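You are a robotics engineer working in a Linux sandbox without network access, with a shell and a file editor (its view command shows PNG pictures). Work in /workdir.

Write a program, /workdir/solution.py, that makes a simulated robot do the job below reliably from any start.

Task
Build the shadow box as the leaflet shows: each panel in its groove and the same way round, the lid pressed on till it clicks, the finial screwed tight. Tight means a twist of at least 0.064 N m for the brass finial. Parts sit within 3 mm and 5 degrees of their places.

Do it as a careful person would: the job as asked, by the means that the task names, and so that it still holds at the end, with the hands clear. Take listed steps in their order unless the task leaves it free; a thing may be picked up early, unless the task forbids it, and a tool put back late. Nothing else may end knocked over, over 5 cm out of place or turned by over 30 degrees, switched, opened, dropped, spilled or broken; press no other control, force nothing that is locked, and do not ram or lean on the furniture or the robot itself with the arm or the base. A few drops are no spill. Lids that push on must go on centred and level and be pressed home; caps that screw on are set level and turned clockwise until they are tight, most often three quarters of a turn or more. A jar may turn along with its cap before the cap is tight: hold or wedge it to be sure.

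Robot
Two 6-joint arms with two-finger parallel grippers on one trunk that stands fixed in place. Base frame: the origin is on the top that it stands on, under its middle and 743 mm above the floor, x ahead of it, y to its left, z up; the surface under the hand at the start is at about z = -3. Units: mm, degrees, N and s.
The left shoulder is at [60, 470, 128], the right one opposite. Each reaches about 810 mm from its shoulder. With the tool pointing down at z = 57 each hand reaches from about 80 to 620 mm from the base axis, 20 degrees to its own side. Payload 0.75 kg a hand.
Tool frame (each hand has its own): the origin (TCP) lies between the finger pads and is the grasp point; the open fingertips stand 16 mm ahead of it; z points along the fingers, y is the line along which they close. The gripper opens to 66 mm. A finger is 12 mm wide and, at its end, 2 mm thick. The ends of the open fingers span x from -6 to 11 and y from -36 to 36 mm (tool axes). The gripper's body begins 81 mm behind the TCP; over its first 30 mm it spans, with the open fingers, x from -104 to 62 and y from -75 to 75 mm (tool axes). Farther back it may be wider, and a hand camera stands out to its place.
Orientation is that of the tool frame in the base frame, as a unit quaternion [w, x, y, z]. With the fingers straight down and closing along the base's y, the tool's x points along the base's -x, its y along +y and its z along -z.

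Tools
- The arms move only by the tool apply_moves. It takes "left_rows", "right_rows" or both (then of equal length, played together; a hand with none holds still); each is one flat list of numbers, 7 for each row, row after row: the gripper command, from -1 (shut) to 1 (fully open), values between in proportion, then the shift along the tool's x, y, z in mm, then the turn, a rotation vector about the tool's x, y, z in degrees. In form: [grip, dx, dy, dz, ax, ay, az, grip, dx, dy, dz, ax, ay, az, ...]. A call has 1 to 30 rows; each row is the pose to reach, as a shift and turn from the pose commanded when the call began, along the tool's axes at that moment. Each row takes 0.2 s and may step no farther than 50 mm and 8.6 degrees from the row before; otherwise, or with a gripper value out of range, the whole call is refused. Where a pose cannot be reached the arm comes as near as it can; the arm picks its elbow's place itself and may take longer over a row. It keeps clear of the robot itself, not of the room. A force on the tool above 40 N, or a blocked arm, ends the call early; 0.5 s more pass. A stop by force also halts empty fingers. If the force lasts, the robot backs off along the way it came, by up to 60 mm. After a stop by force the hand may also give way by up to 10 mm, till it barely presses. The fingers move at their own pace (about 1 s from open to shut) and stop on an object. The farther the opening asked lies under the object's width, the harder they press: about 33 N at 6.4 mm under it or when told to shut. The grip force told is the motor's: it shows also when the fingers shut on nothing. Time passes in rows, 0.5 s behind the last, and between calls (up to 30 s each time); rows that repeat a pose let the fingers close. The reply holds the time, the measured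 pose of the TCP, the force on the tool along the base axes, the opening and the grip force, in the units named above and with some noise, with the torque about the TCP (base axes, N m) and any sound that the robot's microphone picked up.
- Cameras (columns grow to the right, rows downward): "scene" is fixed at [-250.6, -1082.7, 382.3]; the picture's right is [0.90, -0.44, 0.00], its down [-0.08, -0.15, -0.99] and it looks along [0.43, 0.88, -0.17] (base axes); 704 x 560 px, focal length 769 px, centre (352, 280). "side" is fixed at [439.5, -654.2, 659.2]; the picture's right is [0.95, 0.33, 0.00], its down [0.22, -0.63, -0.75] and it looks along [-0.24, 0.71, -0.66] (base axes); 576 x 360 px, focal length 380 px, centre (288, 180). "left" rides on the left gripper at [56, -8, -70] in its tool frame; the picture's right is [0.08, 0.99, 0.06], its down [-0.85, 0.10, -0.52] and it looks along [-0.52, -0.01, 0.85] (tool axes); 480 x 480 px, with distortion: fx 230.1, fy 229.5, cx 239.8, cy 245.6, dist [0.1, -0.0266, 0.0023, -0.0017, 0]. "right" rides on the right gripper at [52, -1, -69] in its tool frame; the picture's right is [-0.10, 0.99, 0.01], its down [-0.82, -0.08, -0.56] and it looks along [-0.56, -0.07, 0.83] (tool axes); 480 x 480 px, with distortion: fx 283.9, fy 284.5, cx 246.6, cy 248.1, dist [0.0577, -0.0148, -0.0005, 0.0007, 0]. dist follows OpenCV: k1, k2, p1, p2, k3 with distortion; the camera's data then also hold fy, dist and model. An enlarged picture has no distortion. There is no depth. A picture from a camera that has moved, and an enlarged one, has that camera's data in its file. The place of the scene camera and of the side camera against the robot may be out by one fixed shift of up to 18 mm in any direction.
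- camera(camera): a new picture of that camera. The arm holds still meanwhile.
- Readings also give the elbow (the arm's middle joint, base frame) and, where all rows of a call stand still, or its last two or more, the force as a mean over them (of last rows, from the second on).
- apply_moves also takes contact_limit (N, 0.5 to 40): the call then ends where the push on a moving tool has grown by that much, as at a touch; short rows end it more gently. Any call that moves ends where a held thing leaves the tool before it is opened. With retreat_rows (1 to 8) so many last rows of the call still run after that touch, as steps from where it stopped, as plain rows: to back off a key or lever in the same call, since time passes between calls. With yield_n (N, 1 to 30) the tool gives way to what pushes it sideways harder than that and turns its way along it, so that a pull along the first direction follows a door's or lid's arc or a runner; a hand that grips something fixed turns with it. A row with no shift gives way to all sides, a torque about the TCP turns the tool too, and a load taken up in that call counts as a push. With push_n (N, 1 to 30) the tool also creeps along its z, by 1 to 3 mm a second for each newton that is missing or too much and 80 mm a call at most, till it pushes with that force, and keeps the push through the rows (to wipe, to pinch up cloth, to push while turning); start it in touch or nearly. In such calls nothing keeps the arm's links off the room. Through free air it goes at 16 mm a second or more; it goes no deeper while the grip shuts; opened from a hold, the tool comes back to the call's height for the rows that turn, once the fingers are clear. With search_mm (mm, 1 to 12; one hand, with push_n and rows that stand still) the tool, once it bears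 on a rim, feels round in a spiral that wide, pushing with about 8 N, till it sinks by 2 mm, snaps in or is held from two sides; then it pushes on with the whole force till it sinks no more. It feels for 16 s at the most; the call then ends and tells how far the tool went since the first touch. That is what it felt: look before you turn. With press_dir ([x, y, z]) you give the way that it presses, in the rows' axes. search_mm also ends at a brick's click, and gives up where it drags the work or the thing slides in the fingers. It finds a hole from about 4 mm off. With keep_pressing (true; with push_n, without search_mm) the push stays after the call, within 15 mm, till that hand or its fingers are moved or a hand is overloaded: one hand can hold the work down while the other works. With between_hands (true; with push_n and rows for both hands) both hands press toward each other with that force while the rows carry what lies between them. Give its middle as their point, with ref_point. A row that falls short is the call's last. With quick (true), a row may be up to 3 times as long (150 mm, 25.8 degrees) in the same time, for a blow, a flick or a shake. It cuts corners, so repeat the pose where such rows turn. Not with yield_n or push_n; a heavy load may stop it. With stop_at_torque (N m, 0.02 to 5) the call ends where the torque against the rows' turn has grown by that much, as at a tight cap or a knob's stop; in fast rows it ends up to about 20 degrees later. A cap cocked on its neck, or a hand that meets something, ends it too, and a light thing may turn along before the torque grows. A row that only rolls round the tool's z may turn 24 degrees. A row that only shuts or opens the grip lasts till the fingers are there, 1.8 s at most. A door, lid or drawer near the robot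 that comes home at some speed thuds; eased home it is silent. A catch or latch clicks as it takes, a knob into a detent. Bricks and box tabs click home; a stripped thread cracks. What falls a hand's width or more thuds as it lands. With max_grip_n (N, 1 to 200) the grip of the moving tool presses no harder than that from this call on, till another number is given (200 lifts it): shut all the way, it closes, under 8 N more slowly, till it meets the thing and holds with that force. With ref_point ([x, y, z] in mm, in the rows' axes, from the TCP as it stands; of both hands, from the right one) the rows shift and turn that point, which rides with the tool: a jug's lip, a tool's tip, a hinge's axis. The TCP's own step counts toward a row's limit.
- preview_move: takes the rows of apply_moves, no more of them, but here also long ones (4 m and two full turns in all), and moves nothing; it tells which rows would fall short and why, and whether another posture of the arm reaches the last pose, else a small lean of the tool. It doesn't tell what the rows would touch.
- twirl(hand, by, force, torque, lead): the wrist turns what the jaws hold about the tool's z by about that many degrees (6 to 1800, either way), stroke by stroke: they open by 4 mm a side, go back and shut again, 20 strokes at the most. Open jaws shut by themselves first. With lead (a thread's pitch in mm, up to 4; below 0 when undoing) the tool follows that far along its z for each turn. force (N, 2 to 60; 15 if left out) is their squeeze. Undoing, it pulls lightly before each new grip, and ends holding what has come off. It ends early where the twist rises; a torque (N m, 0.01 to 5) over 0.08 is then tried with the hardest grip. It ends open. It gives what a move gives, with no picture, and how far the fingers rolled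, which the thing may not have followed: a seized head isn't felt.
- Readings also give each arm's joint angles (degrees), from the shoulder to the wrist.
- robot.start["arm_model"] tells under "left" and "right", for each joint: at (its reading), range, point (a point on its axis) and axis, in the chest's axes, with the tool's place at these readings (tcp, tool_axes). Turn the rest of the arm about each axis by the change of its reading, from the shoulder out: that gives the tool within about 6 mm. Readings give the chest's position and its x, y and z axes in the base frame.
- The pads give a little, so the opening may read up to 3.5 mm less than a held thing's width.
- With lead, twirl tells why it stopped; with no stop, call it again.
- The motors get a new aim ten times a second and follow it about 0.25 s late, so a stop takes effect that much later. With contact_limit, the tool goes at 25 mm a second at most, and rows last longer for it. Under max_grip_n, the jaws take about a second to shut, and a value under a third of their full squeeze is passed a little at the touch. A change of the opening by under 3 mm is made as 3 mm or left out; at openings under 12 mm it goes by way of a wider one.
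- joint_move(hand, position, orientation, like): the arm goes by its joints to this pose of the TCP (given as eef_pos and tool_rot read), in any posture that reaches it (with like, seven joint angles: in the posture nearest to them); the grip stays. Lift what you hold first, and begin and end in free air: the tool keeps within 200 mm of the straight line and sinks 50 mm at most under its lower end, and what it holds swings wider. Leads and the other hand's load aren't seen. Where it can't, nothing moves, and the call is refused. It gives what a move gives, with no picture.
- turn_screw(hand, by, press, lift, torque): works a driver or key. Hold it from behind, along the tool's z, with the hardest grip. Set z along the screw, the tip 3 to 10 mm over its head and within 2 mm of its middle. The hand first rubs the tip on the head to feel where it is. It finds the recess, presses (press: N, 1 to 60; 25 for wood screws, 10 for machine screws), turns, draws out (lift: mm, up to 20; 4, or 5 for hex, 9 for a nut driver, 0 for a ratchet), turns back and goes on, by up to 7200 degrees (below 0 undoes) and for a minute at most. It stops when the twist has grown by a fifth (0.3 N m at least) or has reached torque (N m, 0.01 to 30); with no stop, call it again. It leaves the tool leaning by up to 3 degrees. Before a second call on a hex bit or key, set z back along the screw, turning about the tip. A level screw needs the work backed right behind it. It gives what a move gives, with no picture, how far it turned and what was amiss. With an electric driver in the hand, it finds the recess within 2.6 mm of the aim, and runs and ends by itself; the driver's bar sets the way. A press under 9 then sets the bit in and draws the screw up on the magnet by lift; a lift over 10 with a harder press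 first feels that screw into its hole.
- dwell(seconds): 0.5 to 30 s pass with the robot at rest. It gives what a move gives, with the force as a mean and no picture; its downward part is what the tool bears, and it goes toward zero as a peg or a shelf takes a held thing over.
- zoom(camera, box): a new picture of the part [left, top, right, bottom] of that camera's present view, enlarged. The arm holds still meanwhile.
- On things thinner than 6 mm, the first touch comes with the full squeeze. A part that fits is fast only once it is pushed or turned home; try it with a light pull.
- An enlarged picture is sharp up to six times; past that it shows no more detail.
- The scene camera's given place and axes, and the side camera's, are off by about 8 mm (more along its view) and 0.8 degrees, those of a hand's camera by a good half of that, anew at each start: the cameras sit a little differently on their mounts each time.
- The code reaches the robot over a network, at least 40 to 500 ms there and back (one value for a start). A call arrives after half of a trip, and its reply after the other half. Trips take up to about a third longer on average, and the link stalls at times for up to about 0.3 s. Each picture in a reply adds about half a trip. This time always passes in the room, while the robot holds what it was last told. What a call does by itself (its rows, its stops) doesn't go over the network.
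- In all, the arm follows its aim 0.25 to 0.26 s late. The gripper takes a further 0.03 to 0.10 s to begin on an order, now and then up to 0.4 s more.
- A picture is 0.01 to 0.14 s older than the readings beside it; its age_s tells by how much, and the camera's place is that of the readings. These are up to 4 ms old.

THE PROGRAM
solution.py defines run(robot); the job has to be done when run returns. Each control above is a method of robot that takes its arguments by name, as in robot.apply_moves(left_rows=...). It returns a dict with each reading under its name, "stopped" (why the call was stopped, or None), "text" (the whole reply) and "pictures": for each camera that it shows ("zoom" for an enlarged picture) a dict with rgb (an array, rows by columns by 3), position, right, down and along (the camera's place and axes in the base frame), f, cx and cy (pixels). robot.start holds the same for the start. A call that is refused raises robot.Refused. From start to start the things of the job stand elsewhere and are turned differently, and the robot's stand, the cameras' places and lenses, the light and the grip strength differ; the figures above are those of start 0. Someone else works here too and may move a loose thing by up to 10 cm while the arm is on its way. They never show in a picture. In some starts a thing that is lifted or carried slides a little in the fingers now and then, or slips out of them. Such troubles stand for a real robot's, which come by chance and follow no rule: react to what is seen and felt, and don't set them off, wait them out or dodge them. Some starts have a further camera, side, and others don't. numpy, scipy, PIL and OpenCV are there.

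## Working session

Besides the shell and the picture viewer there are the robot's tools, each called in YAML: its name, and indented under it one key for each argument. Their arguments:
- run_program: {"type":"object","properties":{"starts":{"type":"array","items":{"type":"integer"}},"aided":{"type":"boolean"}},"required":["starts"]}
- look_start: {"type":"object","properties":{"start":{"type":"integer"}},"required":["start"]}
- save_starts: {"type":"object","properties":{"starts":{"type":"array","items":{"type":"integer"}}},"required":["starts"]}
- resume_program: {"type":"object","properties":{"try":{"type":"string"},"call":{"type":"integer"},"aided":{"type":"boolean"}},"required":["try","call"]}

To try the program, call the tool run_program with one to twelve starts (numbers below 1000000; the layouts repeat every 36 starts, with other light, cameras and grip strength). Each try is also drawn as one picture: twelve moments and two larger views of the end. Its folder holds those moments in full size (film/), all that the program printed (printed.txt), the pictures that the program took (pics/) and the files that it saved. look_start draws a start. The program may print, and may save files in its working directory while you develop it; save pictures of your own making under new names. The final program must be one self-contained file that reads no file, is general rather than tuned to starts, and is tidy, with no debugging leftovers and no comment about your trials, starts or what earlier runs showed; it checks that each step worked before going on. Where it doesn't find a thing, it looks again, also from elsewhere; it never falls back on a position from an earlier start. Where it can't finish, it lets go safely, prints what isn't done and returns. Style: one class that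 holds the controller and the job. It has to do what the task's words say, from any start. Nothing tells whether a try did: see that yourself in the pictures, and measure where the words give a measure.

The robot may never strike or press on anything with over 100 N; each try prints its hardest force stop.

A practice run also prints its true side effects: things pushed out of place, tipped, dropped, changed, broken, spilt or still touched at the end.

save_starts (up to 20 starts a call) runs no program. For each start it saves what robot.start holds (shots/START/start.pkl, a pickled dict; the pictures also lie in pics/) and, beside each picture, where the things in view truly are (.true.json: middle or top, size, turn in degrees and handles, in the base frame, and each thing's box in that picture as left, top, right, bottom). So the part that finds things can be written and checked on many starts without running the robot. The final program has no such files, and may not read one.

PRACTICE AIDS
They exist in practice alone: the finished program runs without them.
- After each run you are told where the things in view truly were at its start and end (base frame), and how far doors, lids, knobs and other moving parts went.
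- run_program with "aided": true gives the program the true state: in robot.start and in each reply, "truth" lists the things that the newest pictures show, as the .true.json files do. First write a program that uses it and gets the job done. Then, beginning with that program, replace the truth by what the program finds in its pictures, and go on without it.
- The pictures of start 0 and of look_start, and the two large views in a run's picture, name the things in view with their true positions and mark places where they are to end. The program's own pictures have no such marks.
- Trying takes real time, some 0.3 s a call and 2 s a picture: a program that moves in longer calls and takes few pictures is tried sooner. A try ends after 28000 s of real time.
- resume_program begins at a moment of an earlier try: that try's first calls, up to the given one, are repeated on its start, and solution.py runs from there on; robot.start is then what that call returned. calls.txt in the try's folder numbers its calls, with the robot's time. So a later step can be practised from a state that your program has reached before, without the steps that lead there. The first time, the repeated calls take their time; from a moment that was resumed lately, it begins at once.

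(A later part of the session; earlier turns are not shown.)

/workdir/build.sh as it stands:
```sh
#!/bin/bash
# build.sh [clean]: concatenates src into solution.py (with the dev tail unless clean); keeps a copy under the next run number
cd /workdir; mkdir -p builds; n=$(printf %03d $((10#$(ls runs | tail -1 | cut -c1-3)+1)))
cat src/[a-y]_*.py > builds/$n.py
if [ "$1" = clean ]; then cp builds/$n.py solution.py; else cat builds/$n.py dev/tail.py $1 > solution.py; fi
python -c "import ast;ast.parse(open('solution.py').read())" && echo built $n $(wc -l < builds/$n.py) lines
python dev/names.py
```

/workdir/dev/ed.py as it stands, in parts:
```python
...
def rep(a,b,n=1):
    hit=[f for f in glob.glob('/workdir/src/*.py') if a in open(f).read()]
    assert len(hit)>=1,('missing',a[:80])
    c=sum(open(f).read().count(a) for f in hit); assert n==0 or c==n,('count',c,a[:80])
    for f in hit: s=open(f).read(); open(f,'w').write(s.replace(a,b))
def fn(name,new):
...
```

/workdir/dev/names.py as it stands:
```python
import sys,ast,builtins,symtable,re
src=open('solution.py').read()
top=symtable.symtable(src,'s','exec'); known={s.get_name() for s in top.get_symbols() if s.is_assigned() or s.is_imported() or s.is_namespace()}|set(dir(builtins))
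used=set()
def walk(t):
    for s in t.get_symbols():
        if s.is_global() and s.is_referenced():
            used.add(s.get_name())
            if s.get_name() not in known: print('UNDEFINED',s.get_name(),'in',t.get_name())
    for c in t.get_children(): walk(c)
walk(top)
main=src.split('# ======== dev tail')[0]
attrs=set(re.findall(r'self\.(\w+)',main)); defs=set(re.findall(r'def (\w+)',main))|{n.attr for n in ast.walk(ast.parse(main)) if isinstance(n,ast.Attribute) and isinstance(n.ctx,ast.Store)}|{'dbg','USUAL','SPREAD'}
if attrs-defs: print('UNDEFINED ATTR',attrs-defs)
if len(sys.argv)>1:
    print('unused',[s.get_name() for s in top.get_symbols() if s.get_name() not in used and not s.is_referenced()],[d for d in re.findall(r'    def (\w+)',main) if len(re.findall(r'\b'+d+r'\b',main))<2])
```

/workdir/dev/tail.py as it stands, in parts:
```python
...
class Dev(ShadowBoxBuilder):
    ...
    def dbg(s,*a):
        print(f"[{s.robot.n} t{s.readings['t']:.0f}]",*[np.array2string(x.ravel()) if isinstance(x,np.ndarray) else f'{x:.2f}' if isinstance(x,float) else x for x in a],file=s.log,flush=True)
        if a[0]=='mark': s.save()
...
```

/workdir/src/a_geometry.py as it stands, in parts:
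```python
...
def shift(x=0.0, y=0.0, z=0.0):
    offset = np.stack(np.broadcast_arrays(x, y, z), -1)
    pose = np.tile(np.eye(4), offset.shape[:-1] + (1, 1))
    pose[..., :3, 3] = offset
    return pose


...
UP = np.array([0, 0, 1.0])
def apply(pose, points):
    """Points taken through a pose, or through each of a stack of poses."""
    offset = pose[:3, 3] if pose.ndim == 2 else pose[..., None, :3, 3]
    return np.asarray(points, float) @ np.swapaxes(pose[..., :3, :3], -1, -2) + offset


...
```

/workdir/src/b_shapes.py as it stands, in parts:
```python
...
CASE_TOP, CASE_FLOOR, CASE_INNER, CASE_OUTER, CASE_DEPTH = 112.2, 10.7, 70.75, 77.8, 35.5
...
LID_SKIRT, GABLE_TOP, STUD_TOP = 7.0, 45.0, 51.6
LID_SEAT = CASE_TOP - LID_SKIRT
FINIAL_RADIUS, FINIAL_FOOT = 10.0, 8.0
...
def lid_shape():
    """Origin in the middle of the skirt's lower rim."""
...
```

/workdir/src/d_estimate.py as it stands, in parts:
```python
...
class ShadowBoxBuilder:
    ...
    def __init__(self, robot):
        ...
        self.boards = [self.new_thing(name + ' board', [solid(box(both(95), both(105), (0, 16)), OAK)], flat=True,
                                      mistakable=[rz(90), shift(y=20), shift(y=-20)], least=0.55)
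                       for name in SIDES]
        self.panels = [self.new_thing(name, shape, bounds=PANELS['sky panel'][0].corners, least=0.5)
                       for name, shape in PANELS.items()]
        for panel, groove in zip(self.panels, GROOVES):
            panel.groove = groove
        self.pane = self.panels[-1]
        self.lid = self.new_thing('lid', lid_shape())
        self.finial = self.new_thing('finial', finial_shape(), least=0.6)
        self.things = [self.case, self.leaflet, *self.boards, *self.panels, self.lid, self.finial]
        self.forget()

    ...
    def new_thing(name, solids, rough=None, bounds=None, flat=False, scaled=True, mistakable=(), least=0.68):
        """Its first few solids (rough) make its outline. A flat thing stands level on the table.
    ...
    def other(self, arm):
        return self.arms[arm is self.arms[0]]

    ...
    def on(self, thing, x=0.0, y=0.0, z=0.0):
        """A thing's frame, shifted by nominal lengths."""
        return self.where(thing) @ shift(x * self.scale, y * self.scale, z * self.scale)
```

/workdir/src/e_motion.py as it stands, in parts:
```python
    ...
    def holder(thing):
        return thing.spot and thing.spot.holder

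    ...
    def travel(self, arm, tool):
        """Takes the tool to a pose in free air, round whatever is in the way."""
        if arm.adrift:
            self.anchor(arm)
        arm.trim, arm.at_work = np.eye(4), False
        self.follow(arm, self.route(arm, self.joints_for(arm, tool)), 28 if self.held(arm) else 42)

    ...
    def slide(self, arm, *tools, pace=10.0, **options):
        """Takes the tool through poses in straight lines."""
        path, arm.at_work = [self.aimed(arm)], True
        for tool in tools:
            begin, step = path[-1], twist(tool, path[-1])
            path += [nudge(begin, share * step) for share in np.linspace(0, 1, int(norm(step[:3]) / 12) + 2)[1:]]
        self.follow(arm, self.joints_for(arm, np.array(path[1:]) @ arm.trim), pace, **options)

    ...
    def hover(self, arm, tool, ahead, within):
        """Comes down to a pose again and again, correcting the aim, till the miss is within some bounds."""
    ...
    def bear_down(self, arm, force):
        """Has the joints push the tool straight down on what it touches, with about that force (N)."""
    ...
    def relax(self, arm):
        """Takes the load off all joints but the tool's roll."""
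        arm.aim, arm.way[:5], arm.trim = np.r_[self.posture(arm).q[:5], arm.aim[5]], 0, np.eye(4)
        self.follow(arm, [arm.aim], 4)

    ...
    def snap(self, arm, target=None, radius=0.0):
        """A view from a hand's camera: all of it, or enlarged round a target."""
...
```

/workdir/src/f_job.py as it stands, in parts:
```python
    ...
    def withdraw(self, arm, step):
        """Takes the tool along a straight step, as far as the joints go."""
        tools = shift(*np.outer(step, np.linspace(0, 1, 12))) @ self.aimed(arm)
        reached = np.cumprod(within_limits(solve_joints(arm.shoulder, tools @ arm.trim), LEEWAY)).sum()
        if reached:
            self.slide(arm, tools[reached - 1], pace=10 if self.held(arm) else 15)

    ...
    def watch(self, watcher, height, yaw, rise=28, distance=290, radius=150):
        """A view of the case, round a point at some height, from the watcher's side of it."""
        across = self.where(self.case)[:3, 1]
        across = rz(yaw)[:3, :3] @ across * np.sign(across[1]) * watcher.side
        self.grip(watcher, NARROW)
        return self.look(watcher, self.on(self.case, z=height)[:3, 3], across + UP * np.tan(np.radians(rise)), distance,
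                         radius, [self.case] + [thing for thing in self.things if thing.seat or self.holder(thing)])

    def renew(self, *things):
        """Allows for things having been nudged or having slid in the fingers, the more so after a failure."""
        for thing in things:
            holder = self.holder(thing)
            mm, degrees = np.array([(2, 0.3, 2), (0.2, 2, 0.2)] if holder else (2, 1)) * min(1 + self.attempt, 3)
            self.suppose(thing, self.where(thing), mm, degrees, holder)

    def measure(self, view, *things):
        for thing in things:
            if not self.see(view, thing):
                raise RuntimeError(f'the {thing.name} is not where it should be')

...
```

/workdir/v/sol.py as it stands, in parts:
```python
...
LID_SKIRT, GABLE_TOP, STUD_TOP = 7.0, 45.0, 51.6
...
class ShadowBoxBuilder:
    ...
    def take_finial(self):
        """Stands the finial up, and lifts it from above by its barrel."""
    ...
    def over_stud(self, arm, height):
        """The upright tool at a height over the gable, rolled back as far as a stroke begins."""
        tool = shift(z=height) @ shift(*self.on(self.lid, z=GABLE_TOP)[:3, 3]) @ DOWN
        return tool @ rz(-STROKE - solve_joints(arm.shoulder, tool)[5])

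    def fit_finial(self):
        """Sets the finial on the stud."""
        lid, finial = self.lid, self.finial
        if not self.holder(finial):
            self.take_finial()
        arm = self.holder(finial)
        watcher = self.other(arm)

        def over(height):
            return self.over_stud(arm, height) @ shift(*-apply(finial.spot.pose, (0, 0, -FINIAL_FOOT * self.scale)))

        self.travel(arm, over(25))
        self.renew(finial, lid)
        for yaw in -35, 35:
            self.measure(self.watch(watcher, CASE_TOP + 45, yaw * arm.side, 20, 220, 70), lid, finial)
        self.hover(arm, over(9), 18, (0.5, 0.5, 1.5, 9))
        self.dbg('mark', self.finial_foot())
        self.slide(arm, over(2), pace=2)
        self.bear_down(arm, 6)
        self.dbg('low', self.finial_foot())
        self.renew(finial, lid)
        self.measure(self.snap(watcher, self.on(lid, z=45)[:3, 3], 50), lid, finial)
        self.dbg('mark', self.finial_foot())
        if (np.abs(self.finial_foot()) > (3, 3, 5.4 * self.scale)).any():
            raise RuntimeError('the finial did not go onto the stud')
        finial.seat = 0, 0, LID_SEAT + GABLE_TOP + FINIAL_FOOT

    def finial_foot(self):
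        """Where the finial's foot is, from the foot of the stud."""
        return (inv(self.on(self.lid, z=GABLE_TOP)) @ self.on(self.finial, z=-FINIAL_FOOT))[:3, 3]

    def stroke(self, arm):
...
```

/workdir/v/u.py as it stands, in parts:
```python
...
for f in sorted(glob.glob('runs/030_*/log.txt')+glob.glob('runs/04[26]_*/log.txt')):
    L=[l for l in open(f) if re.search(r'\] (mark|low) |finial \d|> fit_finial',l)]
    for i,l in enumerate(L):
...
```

```bash
cd /workdir && cat v/s.py | head -20; ./py v/s.py 3 400 'runs/030_start126/o[56]*_lid_x.jpg'; sed -n 260,355p src/d_estimate.py
```

```text
import sys,cv2,glob; from sheet import sheet
fs=[sorted(glob.glob('/workdir/runs/'+a))[0] for a in sys.argv[3:]]
sheet([cv2.imread(f) for f in fs],'/workdir/v/a.png',int(sys.argv[1]),(int(sys.argv[2]),)*2,[f[-30:] for f in fs])
        fit = self.fit(view, thing)
        if fit.share < thing.least:
            return False
        if thing.spot.index is None:
            thing.spot.index = slice(len(self.covariance), len(self.covariance) + 6)
            self.spots.append(thing.spot)
        seen = inv(view.pose) @ fit.pose
        seen[:3, 3] /= self.size(thing)
        line = fit.pose[:3, 3] - view.pose[:3, 3]
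        slack = np.c_[np.diag([0.15] * 3 + [0.15 / thing.radius] * 3), np.r_[line * 0.15 / thing.radius, 0, 0, 0],
                      0.0008 * swing(np.eye(3), 0, line)]
        self.sightings.append(Record(arm=view.arm, read=view.read, spot=thing.spot, seen=seen, rest=fit.rest,
                                     weight=inv(2 * fit.scatter + slack @ slack.T), settled=False))
        self.adjust()
        return True

    def candidates(self, thing, views, attitudes, allowed):
        """The likeliest poses at which a thing's colours show in some views, wherever allowed(x, y) holds."""
        voted, mapped = [], []
        for view in map(self.placed, views):
            coarse = shrink(view, max(1, round(view.f * thing.radius / view.pose[2, 3] / 70)))
            maps = paint_maps(coarse, thing.rough)
            mapped.append((coarse, maps))
            pixels = np.c_[tuple(grid(*[np.arange(16, len(coarse.features), 32)] * 2))]
            pixels = pixels[ndimage.maximum_filter(maps[thing.rough[0].paint], 32)[tuple(pixels.T[::-1])] > 0.5]
            for attitude, pixel in itertools.product(shift(z=self.table) @ attitudes, pixels):
                pose = self.drop_onto(coarse, pixel, thing, attitude)
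                if allowed(*pose[:2, 3]):
                    vote, step = best_shift(coarse, maps, thing.rough, self.placing(thing, pose), 20)
                    voted.append((vote, self.drop_onto(coarse, pixel + step, thing, attitude)))
        poses, lever = [], np.repeat([1, thing.radius], 3)
        for _, pose in sorted(voted, key=lambda entry: -entry[0]):
            if len(poses) < 60 and all(norm(twist(pose, old) * lever) > 4 + 0.1 * thing.radius for old in poses):
                poses.append(pose)
        votes = [[best_shift(*entry, thing.rough, self.placing(thing, pose), 6)[0] for entry in mapped] for pose in poses]
        best = np.argsort([-sum(row) for row in votes])[:int(6 + 400 / thing.radius)]
        return [(poses[i], views[np.argmax(votes[i])]) for i in best]

    def locate(self, thing, views, candidates, credible=lambda pose, fits: True):
        """Seeks a thing in some views, beginning from candidates (a pose and a view). Tells whether it was found."""
        scored = []
        for pose, view in candidates:
            self.suppose(thing, pose, 4 + 0.07 * thing.radius, (5, 5, 6 + 150 / thing.radius))
            fit = self.fit(view, thing, tries=4)
            self.suppose(thing, fit.pose, 3, 2)
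            if fit.share > 0.45 and all(norm(twist(fit.pose, old) * np.repeat([1, 50], 3)) > 3 for _, old in scored):
                for change in np.eye(4), *thing.mistakable:
                    fits = [self.fit(v, thing, change, 3) for v in views]
                    scored.append((credible(fit.pose, fits) * sum(f.support for f in fits), fit.pose @ change))
        support, pose = max(scored + [(0, None)], key=lambda entry: entry[0])
        if support > 40 + 0.4 * thing.radius:
            self.suppose(thing, pose, 3, 3)
            best, *others = sorted(views, key=lambda v: -self.fit(v, thing, tries=2).support)
            if self.see(best, thing):
                thing.spot.spread[:2] *= 10
                self.adjust()
                for view in others:
                    self.see(view, thing)
                return True
        thing.spot = None
        return False

    def drop_onto(self, view, pixel, thing, attitude):
        """A pose, slid level till the thing's middle shows at a pixel."""
        middle, eye = apply(self.placing(thing, attitude), thing.middle), view.pose[:3, 3]
        line = sight_lines(view, pixel[None])[0]
        return shift(*(eye + line * (middle[2] - eye[2]) / min(line[2], -1e-3) - middle)[:2]) @ attitude

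    def sort_panels(self, views):
        """Tells which slot each panel stands in. views has some for each board."""
        panels, scores = self.panels, {}
        for panel in panels:
            self.lose(panel)
        for number, (board, seen_in) in enumerate(zip(self.boards, views)):
            for y, panel, yaw in itertools.product(set(np.ravel(SLOT_ROWS)), panels, (0, 180)):
                self.suppose_in_slot(panel, (board, y, yaw), 0.3, 0.2)
                scores[number, y, panel.name, yaw] = sum(self.fit(view, panel, tries=1).support for view in seen_in)
                panel.spot = None
        choices = []
        for rows in itertools.product(SLOT_ROWS, repeat=2):
            slots = [(number, y) for number, row in enumerate(rows) for y in row]
            table = np.array([[[scores[(*slot, p.name, yaw)] for yaw in (0, 180)] for slot in slots] for p in panels])
            pairs = list(zip(*linear_sum_assignment(-table.max(2))))
            choices.append((sum(table[pair].max() for pair in pairs),
                            [(self.boards[slots[j][0]], slots[j][1], 180 * table[i, j].argmax()) for i, j in pairs]))
        for panel, slot in zip(panels, max(choices, key=lambda choice: choice[0])[1]):
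            self.suppose_in_slot(panel, slot)

    def suppose_in_slot(self, panel, slot, mm=1.5, degrees=1.0):
        board, y, yaw = panel.slot = slot
        self.suppose(panel, self.on(board, 0, y, PANEL_TOP_IN_SLOT) @ rz(yaw), mm, degrees)

    def on(self, thing, x=0.0, y=0.0, z=0.0):
        """A thing's frame, shifted by nominal lengths."""
        return self.where(thing) @ shift(x * self.scale, y * self.scale, z * self.scale)
Traceback (most recent call last):
  File "/workdir/v/s.py", line 2, in <module>
    fs=[sorted(glob.glob('/workdir/runs/'+a))[0] for a in sys.argv[3:]]
        ~~~~~~~~~~~~~~~~~~~~~~~~~~~~~~~~~~~~~^^^
IndexError: list index out of range
```

View /workdir/v/a.png

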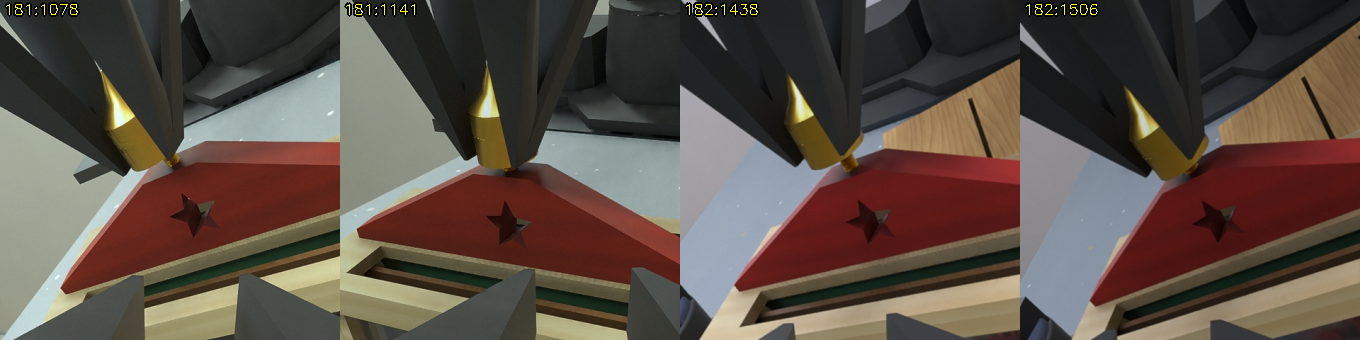

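```bash
cd /workdir && ./py v/s.py 3 400 '030_start126/o532_lid_x.jpg' '030_start126/o589_lid_x.jpg' '030_start126/o648_lid_x.jpg'
```

```text
(no output)
```

View /workdir/v/a.png

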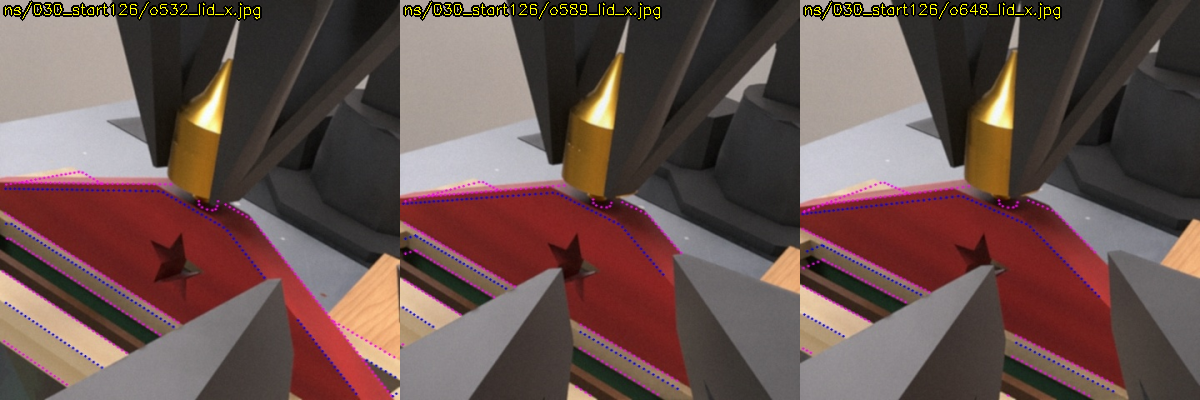

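```bash
cd /workdir && cat dev/ed.py && cat > v/e.py <<'EOF'
from ed import *
rep("self.lid = self.new_thing('lid', lid_shape())","self.lid = self.new_thing('lid', lid_shape(), least=0.58)")
fn('fit_finial','''    def fit_finial(self):
        """Sets the finial on the stud. While it only comes to rest on top of it, it is lifted and aimed anew."""
        lid, finial = self.lid, self.finial
        if not self.holder(finial):
            self.take_finial()
        arm = self.holder(finial)
        watcher = self.other(arm)

        def over(height):
            return self.over_stud(arm, height) @ shift(*-apply(finial.spot.pose, (0, 0, -FINIAL_FOOT * self.scale)))

        self.travel(arm, over(25))
        for _ in range(4):
            self.renew(finial, lid)
            for yaw in -35, 35:
                self.measure(self.watch(watcher, CASE_TOP + 45, yaw * arm.side, 20, 220, 70), lid, finial)
            self.hover(arm, over(10), 18, (0.5, 0.5, 1.5, 9))
            self.dbg('mark', self.finial_foot())
            self.slide(arm, over(3), pace=2)
            self.bear_down(arm, 6)
            self.dbg('low', self.finial_foot())
            self.renew(finial, lid)
            self.measure(self.snap(watcher, self.on(lid, z=45)[:3, 3], 60), lid, finial)
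            self.dbg('mark', self.finial_foot())
            if (np.abs(self.finial_foot()) < (3, 3, 6.2)).all():
                finial.seat = 0, 0, LID_SEAT + GABLE_TOP + FINIAL_FOOT
                return
            self.relax(arm)
            self.withdraw(arm, 18 * UP)
        raise RuntimeError('the finial did not go onto the stud')
''')
EOF
./py v/e.py && ./build.sh && grep -n "stud\|STUD" src/b_shapes.py; sed -n 1,158p src/b_shapes.py | grep -n -A14 "def lid_shape\|def finial_shape"; grep -n "^[A-Z_, ]* = " src/a_geometry.py src/b_shapes.py | cut -c1-200
```

```text
import glob,re
def rep(a,b,n=1):
    hit=[f for f in glob.glob('/workdir/src/*.py') if a in open(f).read()]
    assert len(hit)>=1,('missing',a[:80])
    c=sum(open(f).read().count(a) for f in hit); assert n==0 or c==n,('count',c,a[:80])
    for f in hit: s=open(f).read(); open(f,'w').write(s.replace(a,b))
def fn(name,new):
    "replace a def (top level or method) by new text"
    for f in sorted(glob.glob('/workdir/src/[a-y]*.py')):
        s=open(f).read(); m=re.search(r'^( {0,4})def '+name+r'\(.*\n(?:(?:\1 .*)?\n)*',s,re.M)
        if m:
            old=m.group(0); tail=old[len(old.rstrip('\n')):]
            open(f,'w').write(s.replace(old,new.strip('\n')+tail if new else '')); return
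    raise Exception('missing '+name)
built 047 2024 lines
24:LID_SKIRT, GABLE_TOP, STUD_TOP = 7.0, 45.0, 51.6
109:    stud = prism(ring(2.45, 10), 2, (GABLE_TOP, STUD_TOP))
110:    return [solid(gable, RED), solid(stud, BRASS)] + [solid(part, WOOD) for part in parts]
101:def lid_shape():
102-    """Origin in the middle of the skirt's lower rim."""
103-    plate, skirt = (LID_SKIRT, 12), (0, LID_SKIRT)
104-    parts = [box(both(62), both(9), plate)]
105-    for side in 1, -1:
106-        parts += [box(both(82.6), (side * 30, side * 40.1), plate), box((side * 62, side * 82.6), both(30), plate),
107-                  box(both(82.6), (side * 36.1, side * 40.1), skirt), box((side * 78.6, side * 82.6), both(36.1), skirt)]
108-    gable = prism([(x, z) for half, z in ((76, 12), (76, 16), (11, GABLE_TOP)) for x in both(half)], 1, both(6))
109-    stud = prism(ring(2.45, 10), 2, (GABLE_TOP, STUD_TOP))
110-    return [solid(gable, RED), solid(stud, BRASS)] + [solid(part, WOOD) for part in parts]
111-
112-
113:def finial_shape():
114-    """Origin in the middle of its barrel, the point at +z."""
115-    rings = [prism(ring(r), 2, [z]) for r, z in ((FINIAL_RADIUS, -FINIAL_FOOT), (FINIAL_RADIUS, 8), (4.85, 13), (1, 22))]
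116-    return [solid(np.vstack(pair), BRASS) for pair in zip(rings, rings[1:])]
117-
118-
119-def leaflet_shape():
120-    """Origin under the middle of its front edge; it leans toward +y. The plan view is printed low on the right."""
121-    plan = prism([(z * 135 / 265 - y, z) for z in (10, 75) for y in (0, 0.2)], 0, (60, 190))
122-    return [solid(prism([(0, 0), (135, 265), (193, 0)], 0, both(210)), PAPER), solid(plan, OAK)]
123-
124-
125-@lru_cache(None)
126-def finger_shape(opening):
127-    sections = (((-0.5, 9.3), (-0.8, 1), 15), ((-12.8, 16.4), (2.5, 16.3), -20), ((-24, 22.5), (5, 30), -50))
src/a_geometry.py:42:DOWN = ry(180)
src/a_geometry.py:43:FLIPS = np.array([np.eye(4), rx(180), ry(180), rz(180)])
src/a_geometry.py:44:UP = np.array([0, 0, 1.0])
src/a_geometry.py:91:SIDES = {'left': 1, 'right': -1}
src/a_geometry.py:92:UPPER_ARM, FOREARM, HAND = np.hypot(300, 60), 300.0, 199.7
src/a_geometry.py:93:BEND = np.degrees(np.arctan2(60, 300))
src/a_geometry.py:94:JOINT_LOW = np.array([-150, -45, 28, -110, 12, -168])
src/a_geometry.py:95:JOINT_HIGH = np.array([150, 63, 168, 110, 119, 168])
src/a_geometry.py:96:LEEWAY = np.array([5, 5, 10, 5, 5, 5])  # by which a move may pass the limits that plans keep to
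src/a_geometry.py:97:RAISED = np.array([0, -3, 68, 0, 108, 0])
src/a_geometry.py:98:STROKE = 158  # the tool rolls so far either way when it screws
src/a_geometry.py:99:EMPTY = 0.5  # shut fingers read less than this
src/a_geometry.py:100:FINGERTIP = np.array([4.4, 0, 15])  # between the ends of the fingers, in the tool's frame
src/a_geometry.py:101:AWKWARD = 150  # a hold that costs more than this is not tried
src/a_geometry.py:102:NARROW = 13  # an opening at which the fingers hide little
src/a_geometry.py:103:SAG = np.array([0, -0.17, -0.13, -0.6, -0.6, 0])  # degrees of command per N m of weight
src/a_geometry.py:104:FRICTION = np.array([0.3, 0.45, 0.35, 0.08, 0.05, 0.2])  # degrees by which a joint trails its command
src/b_shapes.py:4:PAINTS = np.array([
src/b_shapes.py:17:PAPER, WOOD, OAK, RED, BRASS, BLACK, NAVY, WHITE, GREEN, BROWN, FROST, YELLOW = range(len(PAINTS))
src/b_shapes.py:20:CASE_TOP, CASE_FLOOR, CASE_INNER, CASE_OUTER, CASE_DEPTH = 112.2, 10.7, 70.75, 77.8, 35.5
src/b_shapes.py:21:GROOVES = 27.5 - 11 * np.arange(6)
src/b_shapes.py:22:PANEL_HALF, PANEL_HEIGHT, PANEL_TOP_IN_SLOT = 70.0, 100.0, 103.2
src/b_shapes.py:23:SLOT_ROWS = ((-25, 25, 75), (-75, -25, 25), (5, 45, 85), (-85, -45, -5))
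src/b_shapes.py:24:LID_SKIRT, GABLE_TOP, STUD_TOP = 7.0, 45.0, 51.6
src/b_shapes.py:25:LID_SEAT = CASE_TOP - LID_SKIRT
src/b_shapes.py:26:FINIAL_RADIUS, FINIAL_FOOT = 10.0, 8.0
src/b_shapes.py:27:TIGHT = 0.064  # N m
src/b_shapes.py:133:PANELS = {
src/b_shapes.py:148:HAND_BODY = [solid(box(both(22), both(74), (-112, -82))), solid(box((-104, 62), both(24), (-135, -83))),
src/b_shapes.py:151:FIXTURES = [solid(prism(ring(55, 8), 2, (-20, 110))),
src/b_shapes.py:153:HOUSING = prism([(x, y) for x, half in ((-205, 100), (61, 100), (105, 56)) for y in both(half)], 2, (0, 85.4))
```

```bash
cd /workdir && cat > v/e.py <<'EOF'
from ed import *
rep("< (3, 3, 6.2)).all():","< (3, 3, (STUD_TOP - GABLE_TOP) * self.scale - 0.9)).all():")
EOF
./py v/e.py && ./build.sh
```

```text
built 047 2024 lines
```

run_program:
  starts: [204,205,206,207,208,209,210,211,212,213,214,215]

```text
start 204: the program ran to its end; ended at 1273 s after 617 calls; force stops 0; side effects: none; picture: runs/047_start204/film.png
truly, at the start (base frame, mm): grooved case middle [276.0, -17.0, 52.0], turned -87.0 degrees; sky panel middle [326.0, -300.0, 49.0], turned 81.0 degrees; hills panel middle [398.0, 212.0, 49.0], turned -102.0 degrees; village panel middle [289.0, -294.0, 49.0], turned 81.0 degrees; forest panel middle [445.0, 203.0, 49.0], turned 78.0 degrees; stag panel middle [352.0, 222.0, 49.0], turned -102.0 degrees; clear pane middle [251.0, -287.0, 49.0], turned -100.0 degrees; gabled lid middle [152.0, -272.0, 38.0], turned -131.0 degrees; brass finial middle [242.0, 340.0, 7.0], turned -10.0 degrees; slotted board middle [375.0, 217.0, 5.0], turned -102.0 degrees; shadow box leaflet middle [525.0, -96.0, 130.0], turned -104.0 degrees; panel board middle [247.0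, -287.0, 5.0], turned -100.0 degrees
truly, at the end (base frame, mm): grooved case middle [182.0, -6.0, 52.0], turned 1.0 degrees; sky panel middle [182.0, 20.0, 58.0], turned 1.0 degrees; hills panel middle [181.0, 10.0, 58.0], turned 1.0 degrees; village panel middle [182.0, -1.0, 58.0], turned 1.0 degrees; forest panel middle [181.0, -11.0, 58.0], turned 1.0 degrees; stag panel middle [182.0, -21.0, 58.0], turned 1.0 degrees; clear pane middle [181.0, -31.0, 58.0], turned 1.0 degrees; gabled lid middle [182.0, -6.0, 125.0], turned -179.0 degrees; brass finial middle [182.0, -6.0, 157.0], turned -136.0 degrees; panel board middle [242.0, -289.0, 5.0], turned -100.0 degrees; slotted board middle [373.0, 218.0, 5.0], turned -102.0 degrees; shadow box leaflet middle [525.0, -96.0, 130.0], turned -104.0 degrees
The shadow box is built.

start 205: the program ran to its end; ended at 1715 s after 670 calls; force stops 0; side effects: none; picture: runs/047_start205/film.png
truly, at the start (base frame, mm): grooved case middle [278.0, 66.0, 56.0], turned 37.0 degrees; sky panel middle [383.0, -227.0, 53.0], turned 67.0 degrees; hills panel middle [307.0, -194.0, 53.0], turned 67.0 degrees; village panel middle [421.0, 304.0, 53.0], turned 90.0 degrees; forest panel middle [345.0, -211.0, 53.0], turned 67.0 degrees; stag panel middle [317.0, 303.0, 53.0], turned 91.0 degrees; clear pane middle [369.0, 304.0, 53.0], turned 91.0 degrees; gabled lid middle [175.0, -235.0, 37.0], turned 43.0 degrees; brass finial middle [171.0, 351.0, 7.0], turned 60.0 degrees; panel board middle [302.0, -192.0, 5.0], turned -113.0 degrees; slotted board middle [343.0, 303.0, 5.0], turned -90.0 degrees; shadow box leaflet middle [558.0, 15.0, 129.0], turned -92.0 degrees
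truly, at the end (base frame, mm): grooved case middle [179.0, 4.0, 56.0], turned 179.0 degrees; sky panel middle [179.0, -26.0, 63.0], turned 179.0 degrees; hills panel middle [179.0, -14.0, 63.0], turned 180.0 degrees; village panel middle [178.0, -3.0, 63.0], turned 179.0 degrees; forest panel middle [179.0, 10.0, 63.0], turned 179.0 degrees; stag panel middle [179.0, 21.0, 63.0], turned 179.0 degrees; clear pane middle [179.0, 32.0, 63.0], turned 179.0 degrees; gabled lid middle [179.0, 4.0, 136.0], turned -1.0 degrees; brass finial middle [179.0, 4.0, 172.0], turned 97.0 degrees; slotted board middle [341.0, 304.0, 5.0], turned -89.0 degrees; panel board middle [302.0, -192.0, 5.0], turned -113.0 degrees
set the finial on: the finial is no longer where it was
The shadow box is built.

start 206: the program ran to its end; ended at 1443 s after 686 calls; force stops 0; side effects: none; picture: runs/047_start206/film.png
truly, at the start (base frame, mm): grooved case middle [198.0, -26.0, 51.0], turned 165.0 degrees; sky panel middle [130.0, 216.0, 48.0], turned -77.0 degrees; hills panel middle [203.0, 233.0, 48.0], turned -77.0 degrees; village panel middle [151.0, -219.0, 48.0], turned -106.0 degrees; forest panel middle [240.0, -245.0, 48.0], turned -106.0 degrees; stag panel middle [166.0, 224.0, 48.0], turned -77.0 degrees; clear pane middle [196.0, -232.0, 48.0], turned -106.0 degrees; gabled lid middle [263.0, 240.0, 38.0], turned -82.0 degrees; brass finial middle [61.0, 272.0, 8.0], turned 41.0 degrees; shadow box leaflet middle [459.0, 62.0, 131.0], turned -78.0 degrees; slotted board middle [218.0, -239.0, 6.0], turned 74.0 degrees; panel board middle [207.0, 234.0, 6.0], turned 103.0 degrees
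truly, at the end (base frame, mm): grooved case middle [198.0, 5.0, 51.0], turned 2.0 degrees; sky panel middle [198.0, 30.0, 57.0], turned 2.0 degrees; hills panel middle [198.0, 20.0, 57.0], turned 2.0 degrees; village panel middle [198.0, 9.0, 57.0], turned 2.0 degrees; forest panel middle [199.0, -1.0, 57.0], turned 2.0 degrees; stag panel middle [199.0, -11.0, 57.0], turned 2.0 degrees; clear pane middle [199.0, -20.0, 57.0], turned -178.0 degrees; gabled lid middle [198.0, 5.0, 123.0], turned 2.0 degrees; brass finial middle [198.0, 5.0, 154.0], turned 5.0 degrees; slotted board middle [214.0, -242.0, 6.0], turned 74.0 degrees; panel board middle [206.0, 236.0, 6.0], turned 102.0 degrees; shadow box leaflet middle [459.0, 62.0, 131.0], turned -78.0 degrees
press the lid on: the lid is no longer where it was
The shadow box is built.

start 207: the program ran to its end; ended at 1624 s after 845 calls; force stops 10, the hardest at 66 N; side effects: none; picture: runs/047_start207/film.png
truly, at the start (base frame, mm): grooved case middle [242.0, 0.0, 49.0], turned -90.0 degrees; sky panel middle [292.0, 249.0, 46.0], turned 101.0 degrees; hills panel middle [213.0, 233.0, 46.0], turned 101.0 degrees; village panel middle [311.0, -249.0, 46.0], turned 85.0 degrees; forest panel middle [252.0, 241.0, 46.0], turned 101.0 degrees; stag panel middle [211.0, -241.0, 46.0], turned 85.0 degrees; clear pane middle [261.0, -245.0, 46.0], turned 85.0 degrees; gabled lid middle [119.0, -216.0, 32.0], turned -58.0 degrees; brass finial middle [167.0, 348.0, 2.0], turned 45.0 degrees; shadow box leaflet middle [480.0, -84.0, 124.0], turned -92.0 degrees; slotted board middle [236.0, -243.0, 0.0], turned -95.0 degrees; panel board middle [208.0, 232.0, 0.0], turned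 -79.0 degrees
truly, at the end (base frame, mm): grooved case middle [199.0, 6.0, 49.0], turned 1.0 degrees; sky panel middle [199.0, 34.0, 55.0], turned 1.0 degrees; hills panel middle [200.0, 23.0, 55.0], turned 1.0 degrees; village panel middle [200.0, 12.0, 55.0], turned 1.0 degrees; forest panel middle [200.0, 1.0, 55.0], turned 1.0 degrees; stag panel middle [199.0, -11.0, 55.0], turned 1.0 degrees; clear pane middle [199.0, -21.0, 55.0], turned -179.0 degrees; gabled lid middle [199.0, 6.0, 125.0], turned -179.0 degrees; brass finial middle [167.0, 348.0, 2.0], turned 45.0 degrees; slotted board middle [236.0, -244.0, 0.0], turned -95.0 degrees; panel board middle [208.0, 231.0, 0.0], turned -79.0 degrees; shadow box leaflet middle [480.0, -84.0, 124.0], turned -92.0 degrees
find the case: the case was not seen well enough
set the finial on: stopped in row 2 (left hand): the force on the tool passed its limit at 64 N (the readings are from after the stop); the commanded pose is now the measured one
set the finial on: stopped in row 3 (left hand): the force on the tool passed its limit at 45 N (the readings are from after the stop); the commanded pose is now the measured one
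set the finial on: stopped in row 2 (left hand): the force on the tool passed its limit at 62 N (the readings are from after the stop); the commanded pose is now the measured one
set the finial on: stopped in row 2 (left hand): the force on the tool passed its limit at 60 N (the readings are from after the stop); the commanded pose is now the measured one
set the finial on: stopped in row 3 (left hand): the force on the tool passed its limit at 59 N (the readings are from after the stop); the commanded pose is now the measured one
set the finial on: stopped in row 3 (left hand): the force on the tool passed its limit at 66 N (the readings are from after the stop); the commanded pose is now the measured one
set the finial on: stopped in row 2 (left hand): the force on the tool passed its limit at 53 N (the readings are from after the stop); the commanded pose is now the measured one
set the finial on: stopped in row 2 (left hand): the force on the tool passed its limit at 63 N (the readings are from after the stop); the commanded pose is now the measured one
set the finial on: stopped in row 3 (left hand): the force on the tool passed its limit at 48 N (the readings are from after the stop); the commanded pose is now the measured one
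set the finial on: stopped in row 3 (left hand): the force on the tool passed its limit at 56 N (the readings are from after the stop); the commanded pose is now the measured one
Not done: set the finial on, screw the finial tight, check the finial

start 208: the program ran to its end; ended at 1923 s after 906 calls; force stops 0; side effects: none; picture: runs/047_start208/film.png
truly, at the start (base frame, mm): grooved case middle [210.0, 29.0, 49.0], turned 179.0 degrees; sky panel middle [335.0, 319.0, 46.0], turned 97.0 degrees; hills panel middle [255.0, 309.0, 46.0], turned 97.0 degrees; village panel middle [244.0, -241.0, 46.0], turned 88.0 degrees; forest panel middle [295.0, 314.0, 46.0], turned 97.0 degrees; stag panel middle [143.0, -237.0, 46.0], turned 88.0 degrees; clear pane middle [193.0, -239.0, 46.0], turned 88.0 degrees; gabled lid middle [175.0, 296.0, 35.0], turned -81.0 degrees; brass finial middle [90.0, 316.0, 2.0], turned 30.0 degrees; panel board middle [250.0, 308.0, 0.0], turned -83.0 degrees; four-hook tree half middle [298.0, -769.0, 90.0], turned -92.0 degrees; tree board middle [260.0, -753.0, -1.0], turned -92.0 degrees; slotted board middle [168.0, -238.0, 0.0], turned -92.0 degrees; shadow box leaflet middle [446.0, -101.0, 124.0], turned -99.0 degrees
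truly, at the end (base frame, mm): grooved case middle [198.0, 8.0, 49.0], turned 2.0 degrees; sky panel middle [197.0, 35.0, 56.0], turned 2.0 degrees; hills panel middle [198.0, 24.0, 56.0], turned 2.0 degrees; village panel middle [198.0, 13.0, 56.0], turned 2.0 degrees; forest panel middle [198.0, 2.0, 56.0], turned 2.0 degrees; stag panel middle [198.0, -9.0, 56.0], turned 2.0 degrees; clear pane middle [199.0, -20.0, 56.0], turned 2.0 degrees; gabled lid middle [198.0, 8.0, 127.0], turned 2.0 degrees; brass finial middle [198.0, 8.0, 161.0], turned 36.0 degrees; panel board middle [248.0, 309.0, 0.0], turned -83.0 degrees; slotted board middle [168.0, -239.0, 0.0], turned -92.0 degrees; shadow box leaflet middle [446.0, -101.0, 124.0], turned -99.0 degrees
fit the sky panel: stopped in row 14 (left hand): the held thing left the tool; the commanded pose is now the measured one
fit the sky panel: there is no hold on the sky panel
fit the village panel: the village panel did not enter its groove
press the lid on: the case is not where it should be
press the lid on: the case is not where it should be
press the lid on: the case is not where it should be
press the lid on: the case is not where it should be
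set the finial on: the finial is no longer where it was
The shadow box is built.

start 209: the program ran to its end; ended at 1423 s after 680 calls; force stops 0; side effects: none; picture: runs/047_start209/film.png
truly, at the start (base frame, mm): grooved case middle [295.0, 73.0, 55.0], turned 159.0 degrees; sky panel middle [231.0, -285.0, 52.0], turned 57.0 degrees; hills panel middle [344.0, 252.0, 52.0], turned -105.0 degrees; village panel middle [264.0, 274.0, 52.0], turned 75.0 degrees; forest panel middle [188.0, -257.0, 52.0], turned -123.0 degrees; stag panel middle [304.0, 263.0, 52.0], turned -105.0 degrees; clear pane middle [145.0, -229.0, 52.0], turned -123.0 degrees; gabled lid middle [406.0, 235.0, 40.0], turned -105.0 degrees; brass finial middle [202.0, 299.0, 6.0], turned -162.0 degrees; panel board middle [349.0, 250.0, 5.0], turned 75.0 degrees; shadow box leaflet middle [543.0, -92.0, 129.0], turned -106.0 degrees; slotted board middle [210.0, -271.0, 5.0], turned 57.0 degrees
truly, at the end (base frame, mm): grooved case middle [166.0, -9.0, 55.0], turned -176.0 degrees; sky panel middle [168.0, -37.0, 62.0], turned -176.0 degrees; hills panel middle [167.0, -26.0, 62.0], turned -176.0 degrees; village panel middle [166.0, -15.0, 62.0], turned -176.0 degrees; forest panel middle [166.0, -3.0, 62.0], turned -176.0 degrees; stag panel middle [165.0, 8.0, 62.0], turned -176.0 degrees; clear pane middle [163.0, 19.0, 62.0], turned 4.0 degrees; gabled lid middle [166.0, -9.0, 135.0], turned 4.0 degrees; brass finial middle [166.0, -9.0, 169.0], turned -40.0 degrees; slotted board middle [209.0, -272.0, 5.0], turned 57.0 degrees; panel board middle [348.0, 251.0, 5.0], turned 75.0 degrees; shadow box leaflet middle [543.0, -92.0, 129.0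], turned -106.0 degrees
set the finial on: the finial is no longer where it was
The shadow box is built.

start 210: the program ran to its end; ended at 1482 s after 692 calls; force stops 0; side effects: none; picture: runs/047_start210/film.png
truly, at the start (base frame, mm): grooved case middle [269.0, 58.0, 52.0], turned 158.0 degrees; sky panel middle [289.0, -293.0, 49.0], turned 80.0 degrees; hills panel middle [215.0, -280.0, 49.0], turned 80.0 degrees; village panel middle [382.0, 231.0, 49.0], turned 81.0 degrees; forest panel middle [252.0, -286.0, 49.0], turned 80.0 degrees; stag panel middle [290.0, 245.0, 49.0], turned 81.0 degrees; clear pane middle [336.0, 238.0, 49.0], turned 81.0 degrees; gabled lid middle [158.0, -269.0, 38.0], turned 80.0 degrees; slotted board middle [313.0, 242.0, 6.0], turned -99.0 degrees; shadow box leaflet middle [499.0, -75.0, 131.0], turned -102.0 degrees; panel board middle [211.0, -279.0, 6.0], turned -100.0 degrees
truly, at the end (base frame, mm): grooved case middle [194.0, -1.0, 52.0], turned 180.0 degrees; sky panel middle [194.0, -27.0, 58.0], turned 180.0 degrees; hills panel middle [194.0, -17.0, 58.0], turned 180.0 degrees; village panel middle [194.0, -6.0, 58.0], turned 180.0 degrees; forest panel middle [194.0, 3.0, 58.0], turned 180.0 degrees; stag panel middle [194.0, 14.0, 58.0], turned 180.0 degrees; clear pane middle [194.0, 24.0, 58.0], turned 0.0 degrees; gabled lid middle [194.0, -1.0, 123.0], turned 0.0 degrees; brass finial middle [194.0, -1.0, 155.0], turned -101.0 degrees; panel board middle [209.0, -281.0, 6.0], turned -101.0 degrees; slotted board middle [307.0, 245.0, 6.0], turned -99.0 degrees; shadow box leaflet middle [499.0, -75.0, 131.0], turned -102.0 degrees
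press the lid on: the lid is no longer where it was
The shadow box is built.

start 211: the program ran to its end; ended at 2354 s after 1072 calls; force stops 0; side effects: none; picture: runs/047_start211/film.png
truly, at the start (base frame, mm): grooved case middle [289.0, 42.0, 53.0], turned -89.0 degrees; sky panel middle [396.0, -225.0, 50.0], turned 97.0 degrees; hills panel middle [316.0, -235.0, 50.0], turned 97.0 degrees; village panel middle [252.0, 256.0, 50.0], turned 106.0 degrees; forest panel middle [356.0, -230.0, 50.0], turned 97.0 degrees; stag panel middle [350.0, 285.0, 50.0], turned 106.0 degrees; clear pane middle [301.0, 270.0, 50.0], turned 106.0 degrees; gabled lid middle [205.0, -291.0, 35.0], turned -100.0 degrees; brass finial middle [90.0, 249.0, 4.0], turned 128.0 degrees; slotted board middle [277.0, 263.0, 3.0], turned -74.0 degrees; panel board middle [311.0, -236.0, 3.0], turned -83.0 degrees; shadow box leaflet middle [547.0, -2.0, 127.0], turned -82.0 degrees
truly, at the end (base frame, mm): grooved case middle [196.0, 15.0, 53.0], turned -179.0 degrees; sky panel middle [196.0, -13.0, 59.0], turned -179.0 degrees; hills panel middle [196.0, -2.0, 59.0], turned -179.0 degrees; village panel middle [196.0, 9.0, 59.0], turned -179.0 degrees; forest panel middle [196.0, 21.0, 59.0], turned -179.0 degrees; stag panel middle [195.0, 31.0, 59.0], turned -179.0 degrees; clear pane middle [195.0, 42.0, 59.0], turned -179.0 degrees; gabled lid middle [196.0, 15.0, 131.0], turned -179.0 degrees; brass finial middle [196.0, 15.0, 165.0], turned 116.0 degrees; slotted board middle [274.0, 264.0, 3.0], turned -74.0 degrees; panel board middle [310.0, -236.0, 3.0], turned -83.0 degrees
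fit the clear pane: the clear pane is not where it should be
fit the clear pane: stopped in row 13 (left hand): the held thing left the tool; the commanded pose is now the measured one
set the finial on: the finial did not go onto the stud
set the finial on: the finial did not go onto the stud
The shadow box is built.

start 212: the program ran to its end; ended at 1641 s after 797 calls; force stops 0; side effects: none; picture: runs/047_start212/film.png
truly, at the start (base frame, mm): grooved case middle [347.0, 71.0, 50.0], turned 35.0 degrees; sky panel middle [352.0, 345.0, 46.0], turned -79.0 degrees; hills panel middle [303.0, 336.0, 47.0], turned 100.0 degrees; village panel middle [438.0, -180.0, 46.0], turned 93.0 degrees; forest panel middle [398.0, -182.0, 46.0], turned 93.0 degrees; stag panel middle [401.0, 354.0, 47.0], turned 100.0 degrees; clear pane middle [478.0, -178.0, 46.0], turned -87.0 degrees; gabled lid middle [272.0, -240.0, 27.0], turned -71.0 degrees; brass finial middle [170.0, 324.0, 3.0], turned -159.0 degrees; slotted board middle [327.0, 340.0, 1.0], turned -80.0 degrees; panel board middle [393.0, -182.0, 1.0], turned -87.0 degrees; shadow box leaflet middle [610.0, -2.0, 125.0], turned -87.0 degrees
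truly, at the end (base frame, mm): grooved case middle [189.0, 17.0, 50.0], turned 2.0 degrees; sky panel middle [188.0, 44.0, 56.0], turned 2.0 degrees; hills panel middle [189.0, 33.0, 56.0], turned 2.0 degrees; village panel middle [188.0, 22.0, 56.0], turned 2.0 degrees; forest panel middle [189.0, 11.0, 56.0], turned 2.0 degrees; stag panel middle [189.0, 0.0, 56.0], turned 2.0 degrees; clear pane middle [189.0, -11.0, 56.0], turned -178.0 degrees; gabled lid middle [189.0, 17.0, 126.0], turned -178.0 degrees; brass finial middle [189.0, 17.0, 160.0], turned 92.0 degrees; slotted board middle [324.0, 341.0, 1.0], turned -79.0 degrees; panel board middle [393.0, -196.0, 1.0], turned -84.0 degrees
fit the forest panel: stopped in row 1 (right hand): the held thing left the tool; the commanded pose is now the measured one
fit the clear pane: stopped in row 10 (right hand): the held thing left the tool; the commanded pose is now the measured one
The shadow box is built.

start 213: the program ran to its end; ended at 1380 s after 633 calls; force stops 0; side effects: none; picture: runs/047_start213/film.png
truly, at the start (base frame, mm): grooved case middle [257.0, 3.0, 47.0], turned -82.0 degrees; sky panel middle [359.0, 247.0, 44.0], turned -102.0 degrees; hills panel middle [173.0, -233.0, 44.0], turned 68.0 degrees; village panel middle [405.0, 236.0, 44.0], turned 78.0 degrees; forest panel middle [313.0, 257.0, 44.0], turned -102.0 degrees; stag panel middle [208.0, -246.0, 44.0], turned -111.0 degrees; clear pane middle [243.0, -260.0, 44.0], turned -111.0 degrees; gabled lid middle [41.0, -275.0, 28.0], turned -107.0 degrees; brass finial middle [175.0, 332.0, 3.0], turned -35.0 degrees; shadow box leaflet middle [489.0, -27.0, 126.0], turned -103.0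 degrees; slotted board middle [336.0, 252.0, 1.0], turned -102.0 degrees; panel board middle [169.0, -231.0, 1.0], turned -112.0 degrees
truly, at the end (base frame, mm): grooved case middle [205.0, 0.0, 47.0], turned -1.0 degrees; sky panel middle [205.0, 26.0, 53.0], turned -1.0 degrees; hills panel middle [206.0, 16.0, 53.0], turned -1.0 degrees; village panel middle [205.0, 6.0, 53.0], turned -1.0 degrees; forest panel middle [205.0, -5.0, 53.0], turned -1.0 degrees; stag panel middle [205.0, -15.0, 53.0], turned -1.0 degrees; clear pane middle [204.0, -25.0, 53.0], turned -1.0 degrees; gabled lid middle [205.0, 0.0, 120.0], turned 179.0 degrees; brass finial middle [205.0, 0.0, 151.0], turned 161.0 degrees; slotted board middle [334.0, 253.0, 1.0], turned -102.0 degrees; panel board middle [168.0, -232.0, 1.0], turned -112.0 degrees; shadow box leaflet middle [489.0, -27.0, 126.0], turned -103.0 degrees
The shadow box is built.

start 214: the program ran to its end; ended at 1585 s after 764 calls; force stops 0; side effects: none; picture: runs/047_start214/film.png
truly, at the start (base frame, mm): grooved case middle [246.0, 11.0, 57.0], turned 126.0 degrees; sky panel middle [274.0, -297.0, 53.0], turned 69.0 degrees; hills panel middle [250.0, 248.0, 53.0], turned 77.0 degrees; village panel middle [347.0, 226.0, 53.0], turned 78.0 degrees; forest panel middle [237.0, -283.0, 53.0], turned 69.0 degrees; stag panel middle [200.0, -269.0, 53.0], turned 69.0 degrees; clear pane middle [298.0, 237.0, 53.0], turned 78.0 degrees; gabled lid middle [87.0, -197.0, 39.0], turned 122.0 degrees; brass finial middle [208.0, 322.0, 25.0], turned -111.0 degrees; panel board middle [196.0, -267.0, 8.0], turned -111.0 degrees; slotted board middle [274.0, 242.0, 8.0],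 turned -102.0 degrees; four-hook tree half middle [204.0, -817.0, 97.0], turned -101.0 degrees; two-hook tree half middle [83.0, -754.0, 107.0], turned -111.0 degrees; shadow box leaflet middle [472.0, -47.0, 133.0], turned -100.0 degrees
truly, at the end (base frame, mm): grooved case middle [192.0, 0.0, 57.0], turned 179.0 degrees; sky panel middle [192.0, -27.0, 63.0], turned 179.0 degrees; hills panel middle [192.0, -17.0, 63.0], turned 179.0 degrees; village panel middle [192.0, -6.0, 63.0], turned 179.0 degrees; forest panel middle [192.0, 5.0, 63.0], turned 179.0 degrees; stag panel middle [192.0, 17.0, 63.0], turned 179.0 degrees; clear pane middle [192.0, 27.0, 63.0], turned 180.0 degrees; gabled lid middle [192.0, 0.0, 133.0], turned 0.0 degrees; brass finial middle [192.0, 0.0, 166.0], turned 85.0 degrees; slotted board middle [272.0, 241.0, 8.0], turned -102.0 degrees; panel board middle [194.0, -269.0, 8.0], turned -111.0 degrees; shadow box leaflet middle [472.0, -47.0, 133.0], turned -100.0 degrees
fit the forest panel: stopped in row 19 (right hand): the held thing left the tool; the commanded pose is now the measured one
press the lid on: the lid did not go over the rim
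The shadow box is built.

start 215: the program ran to its end; ended at 1363 s after 662 calls; force stops 0; side effects: none; picture: runs/047_start215/film.png
truly, at the start (base frame, mm): grooved case middle [211.0, 83.0, 52.0], turned 165.0 degrees; sky panel middle [192.0, -277.0, 49.0], turned 68.0 degrees; hills panel middle [122.0, -248.0, 49.0], turned 68.0 degrees; village panel middle [235.0, 235.0, 49.0], turned 75.0 degrees; forest panel middle [157.0, -263.0, 49.0], turned 68.0 degrees; stag panel middle [327.0, 211.0, 49.0], turned 75.0 degrees; clear pane middle [281.0, 223.0, 49.0], turned 75.0 degrees; gabled lid middle [52.0, -207.0, 38.0], turned -105.0 degrees; brass finial middle [131.0, 299.0, 8.0], turned -156.0 degrees; shadow box leaflet middle [444.0, -74.0, 131.0], turned -104.0 degrees; slotted board middle [258.0, 229.0, 6.0], turned -105.0 degrees; panel board middle [117.0, -247.0, 6.0], turned -112.0 degrees
truly, at the end (base frame, mm): grooved case middle [205.0, 1.0, 52.0], turned 179.0 degrees; sky panel middle [205.0, -25.0, 58.0], turned 179.0 degrees; hills panel middle [204.0, -15.0, 58.0], turned 179.0 degrees; village panel middle [205.0, -4.0, 58.0], turned 179.0 degrees; forest panel middle [205.0, 6.0, 58.0], turned 179.0 degrees; stag panel middle [205.0, 17.0, 58.0], turned 179.0 degrees; clear pane middle [206.0, 27.0, 58.0], turned -1.0 degrees; gabled lid middle [205.0, 1.0, 126.0], turned 179.0 degrees; brass finial middle [205.0, 1.0, 158.0], turned 167.0 degrees; slotted board middle [254.0, 232.0, 6.0], turned -104.0 degrees; panel board middle [118.0, -248.0, 6.0], turned -113.0 degrees; shadow box leaflet middle [444.0, -74.0, 131.0], turned -104.0 degrees
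The shadow box is built.
```

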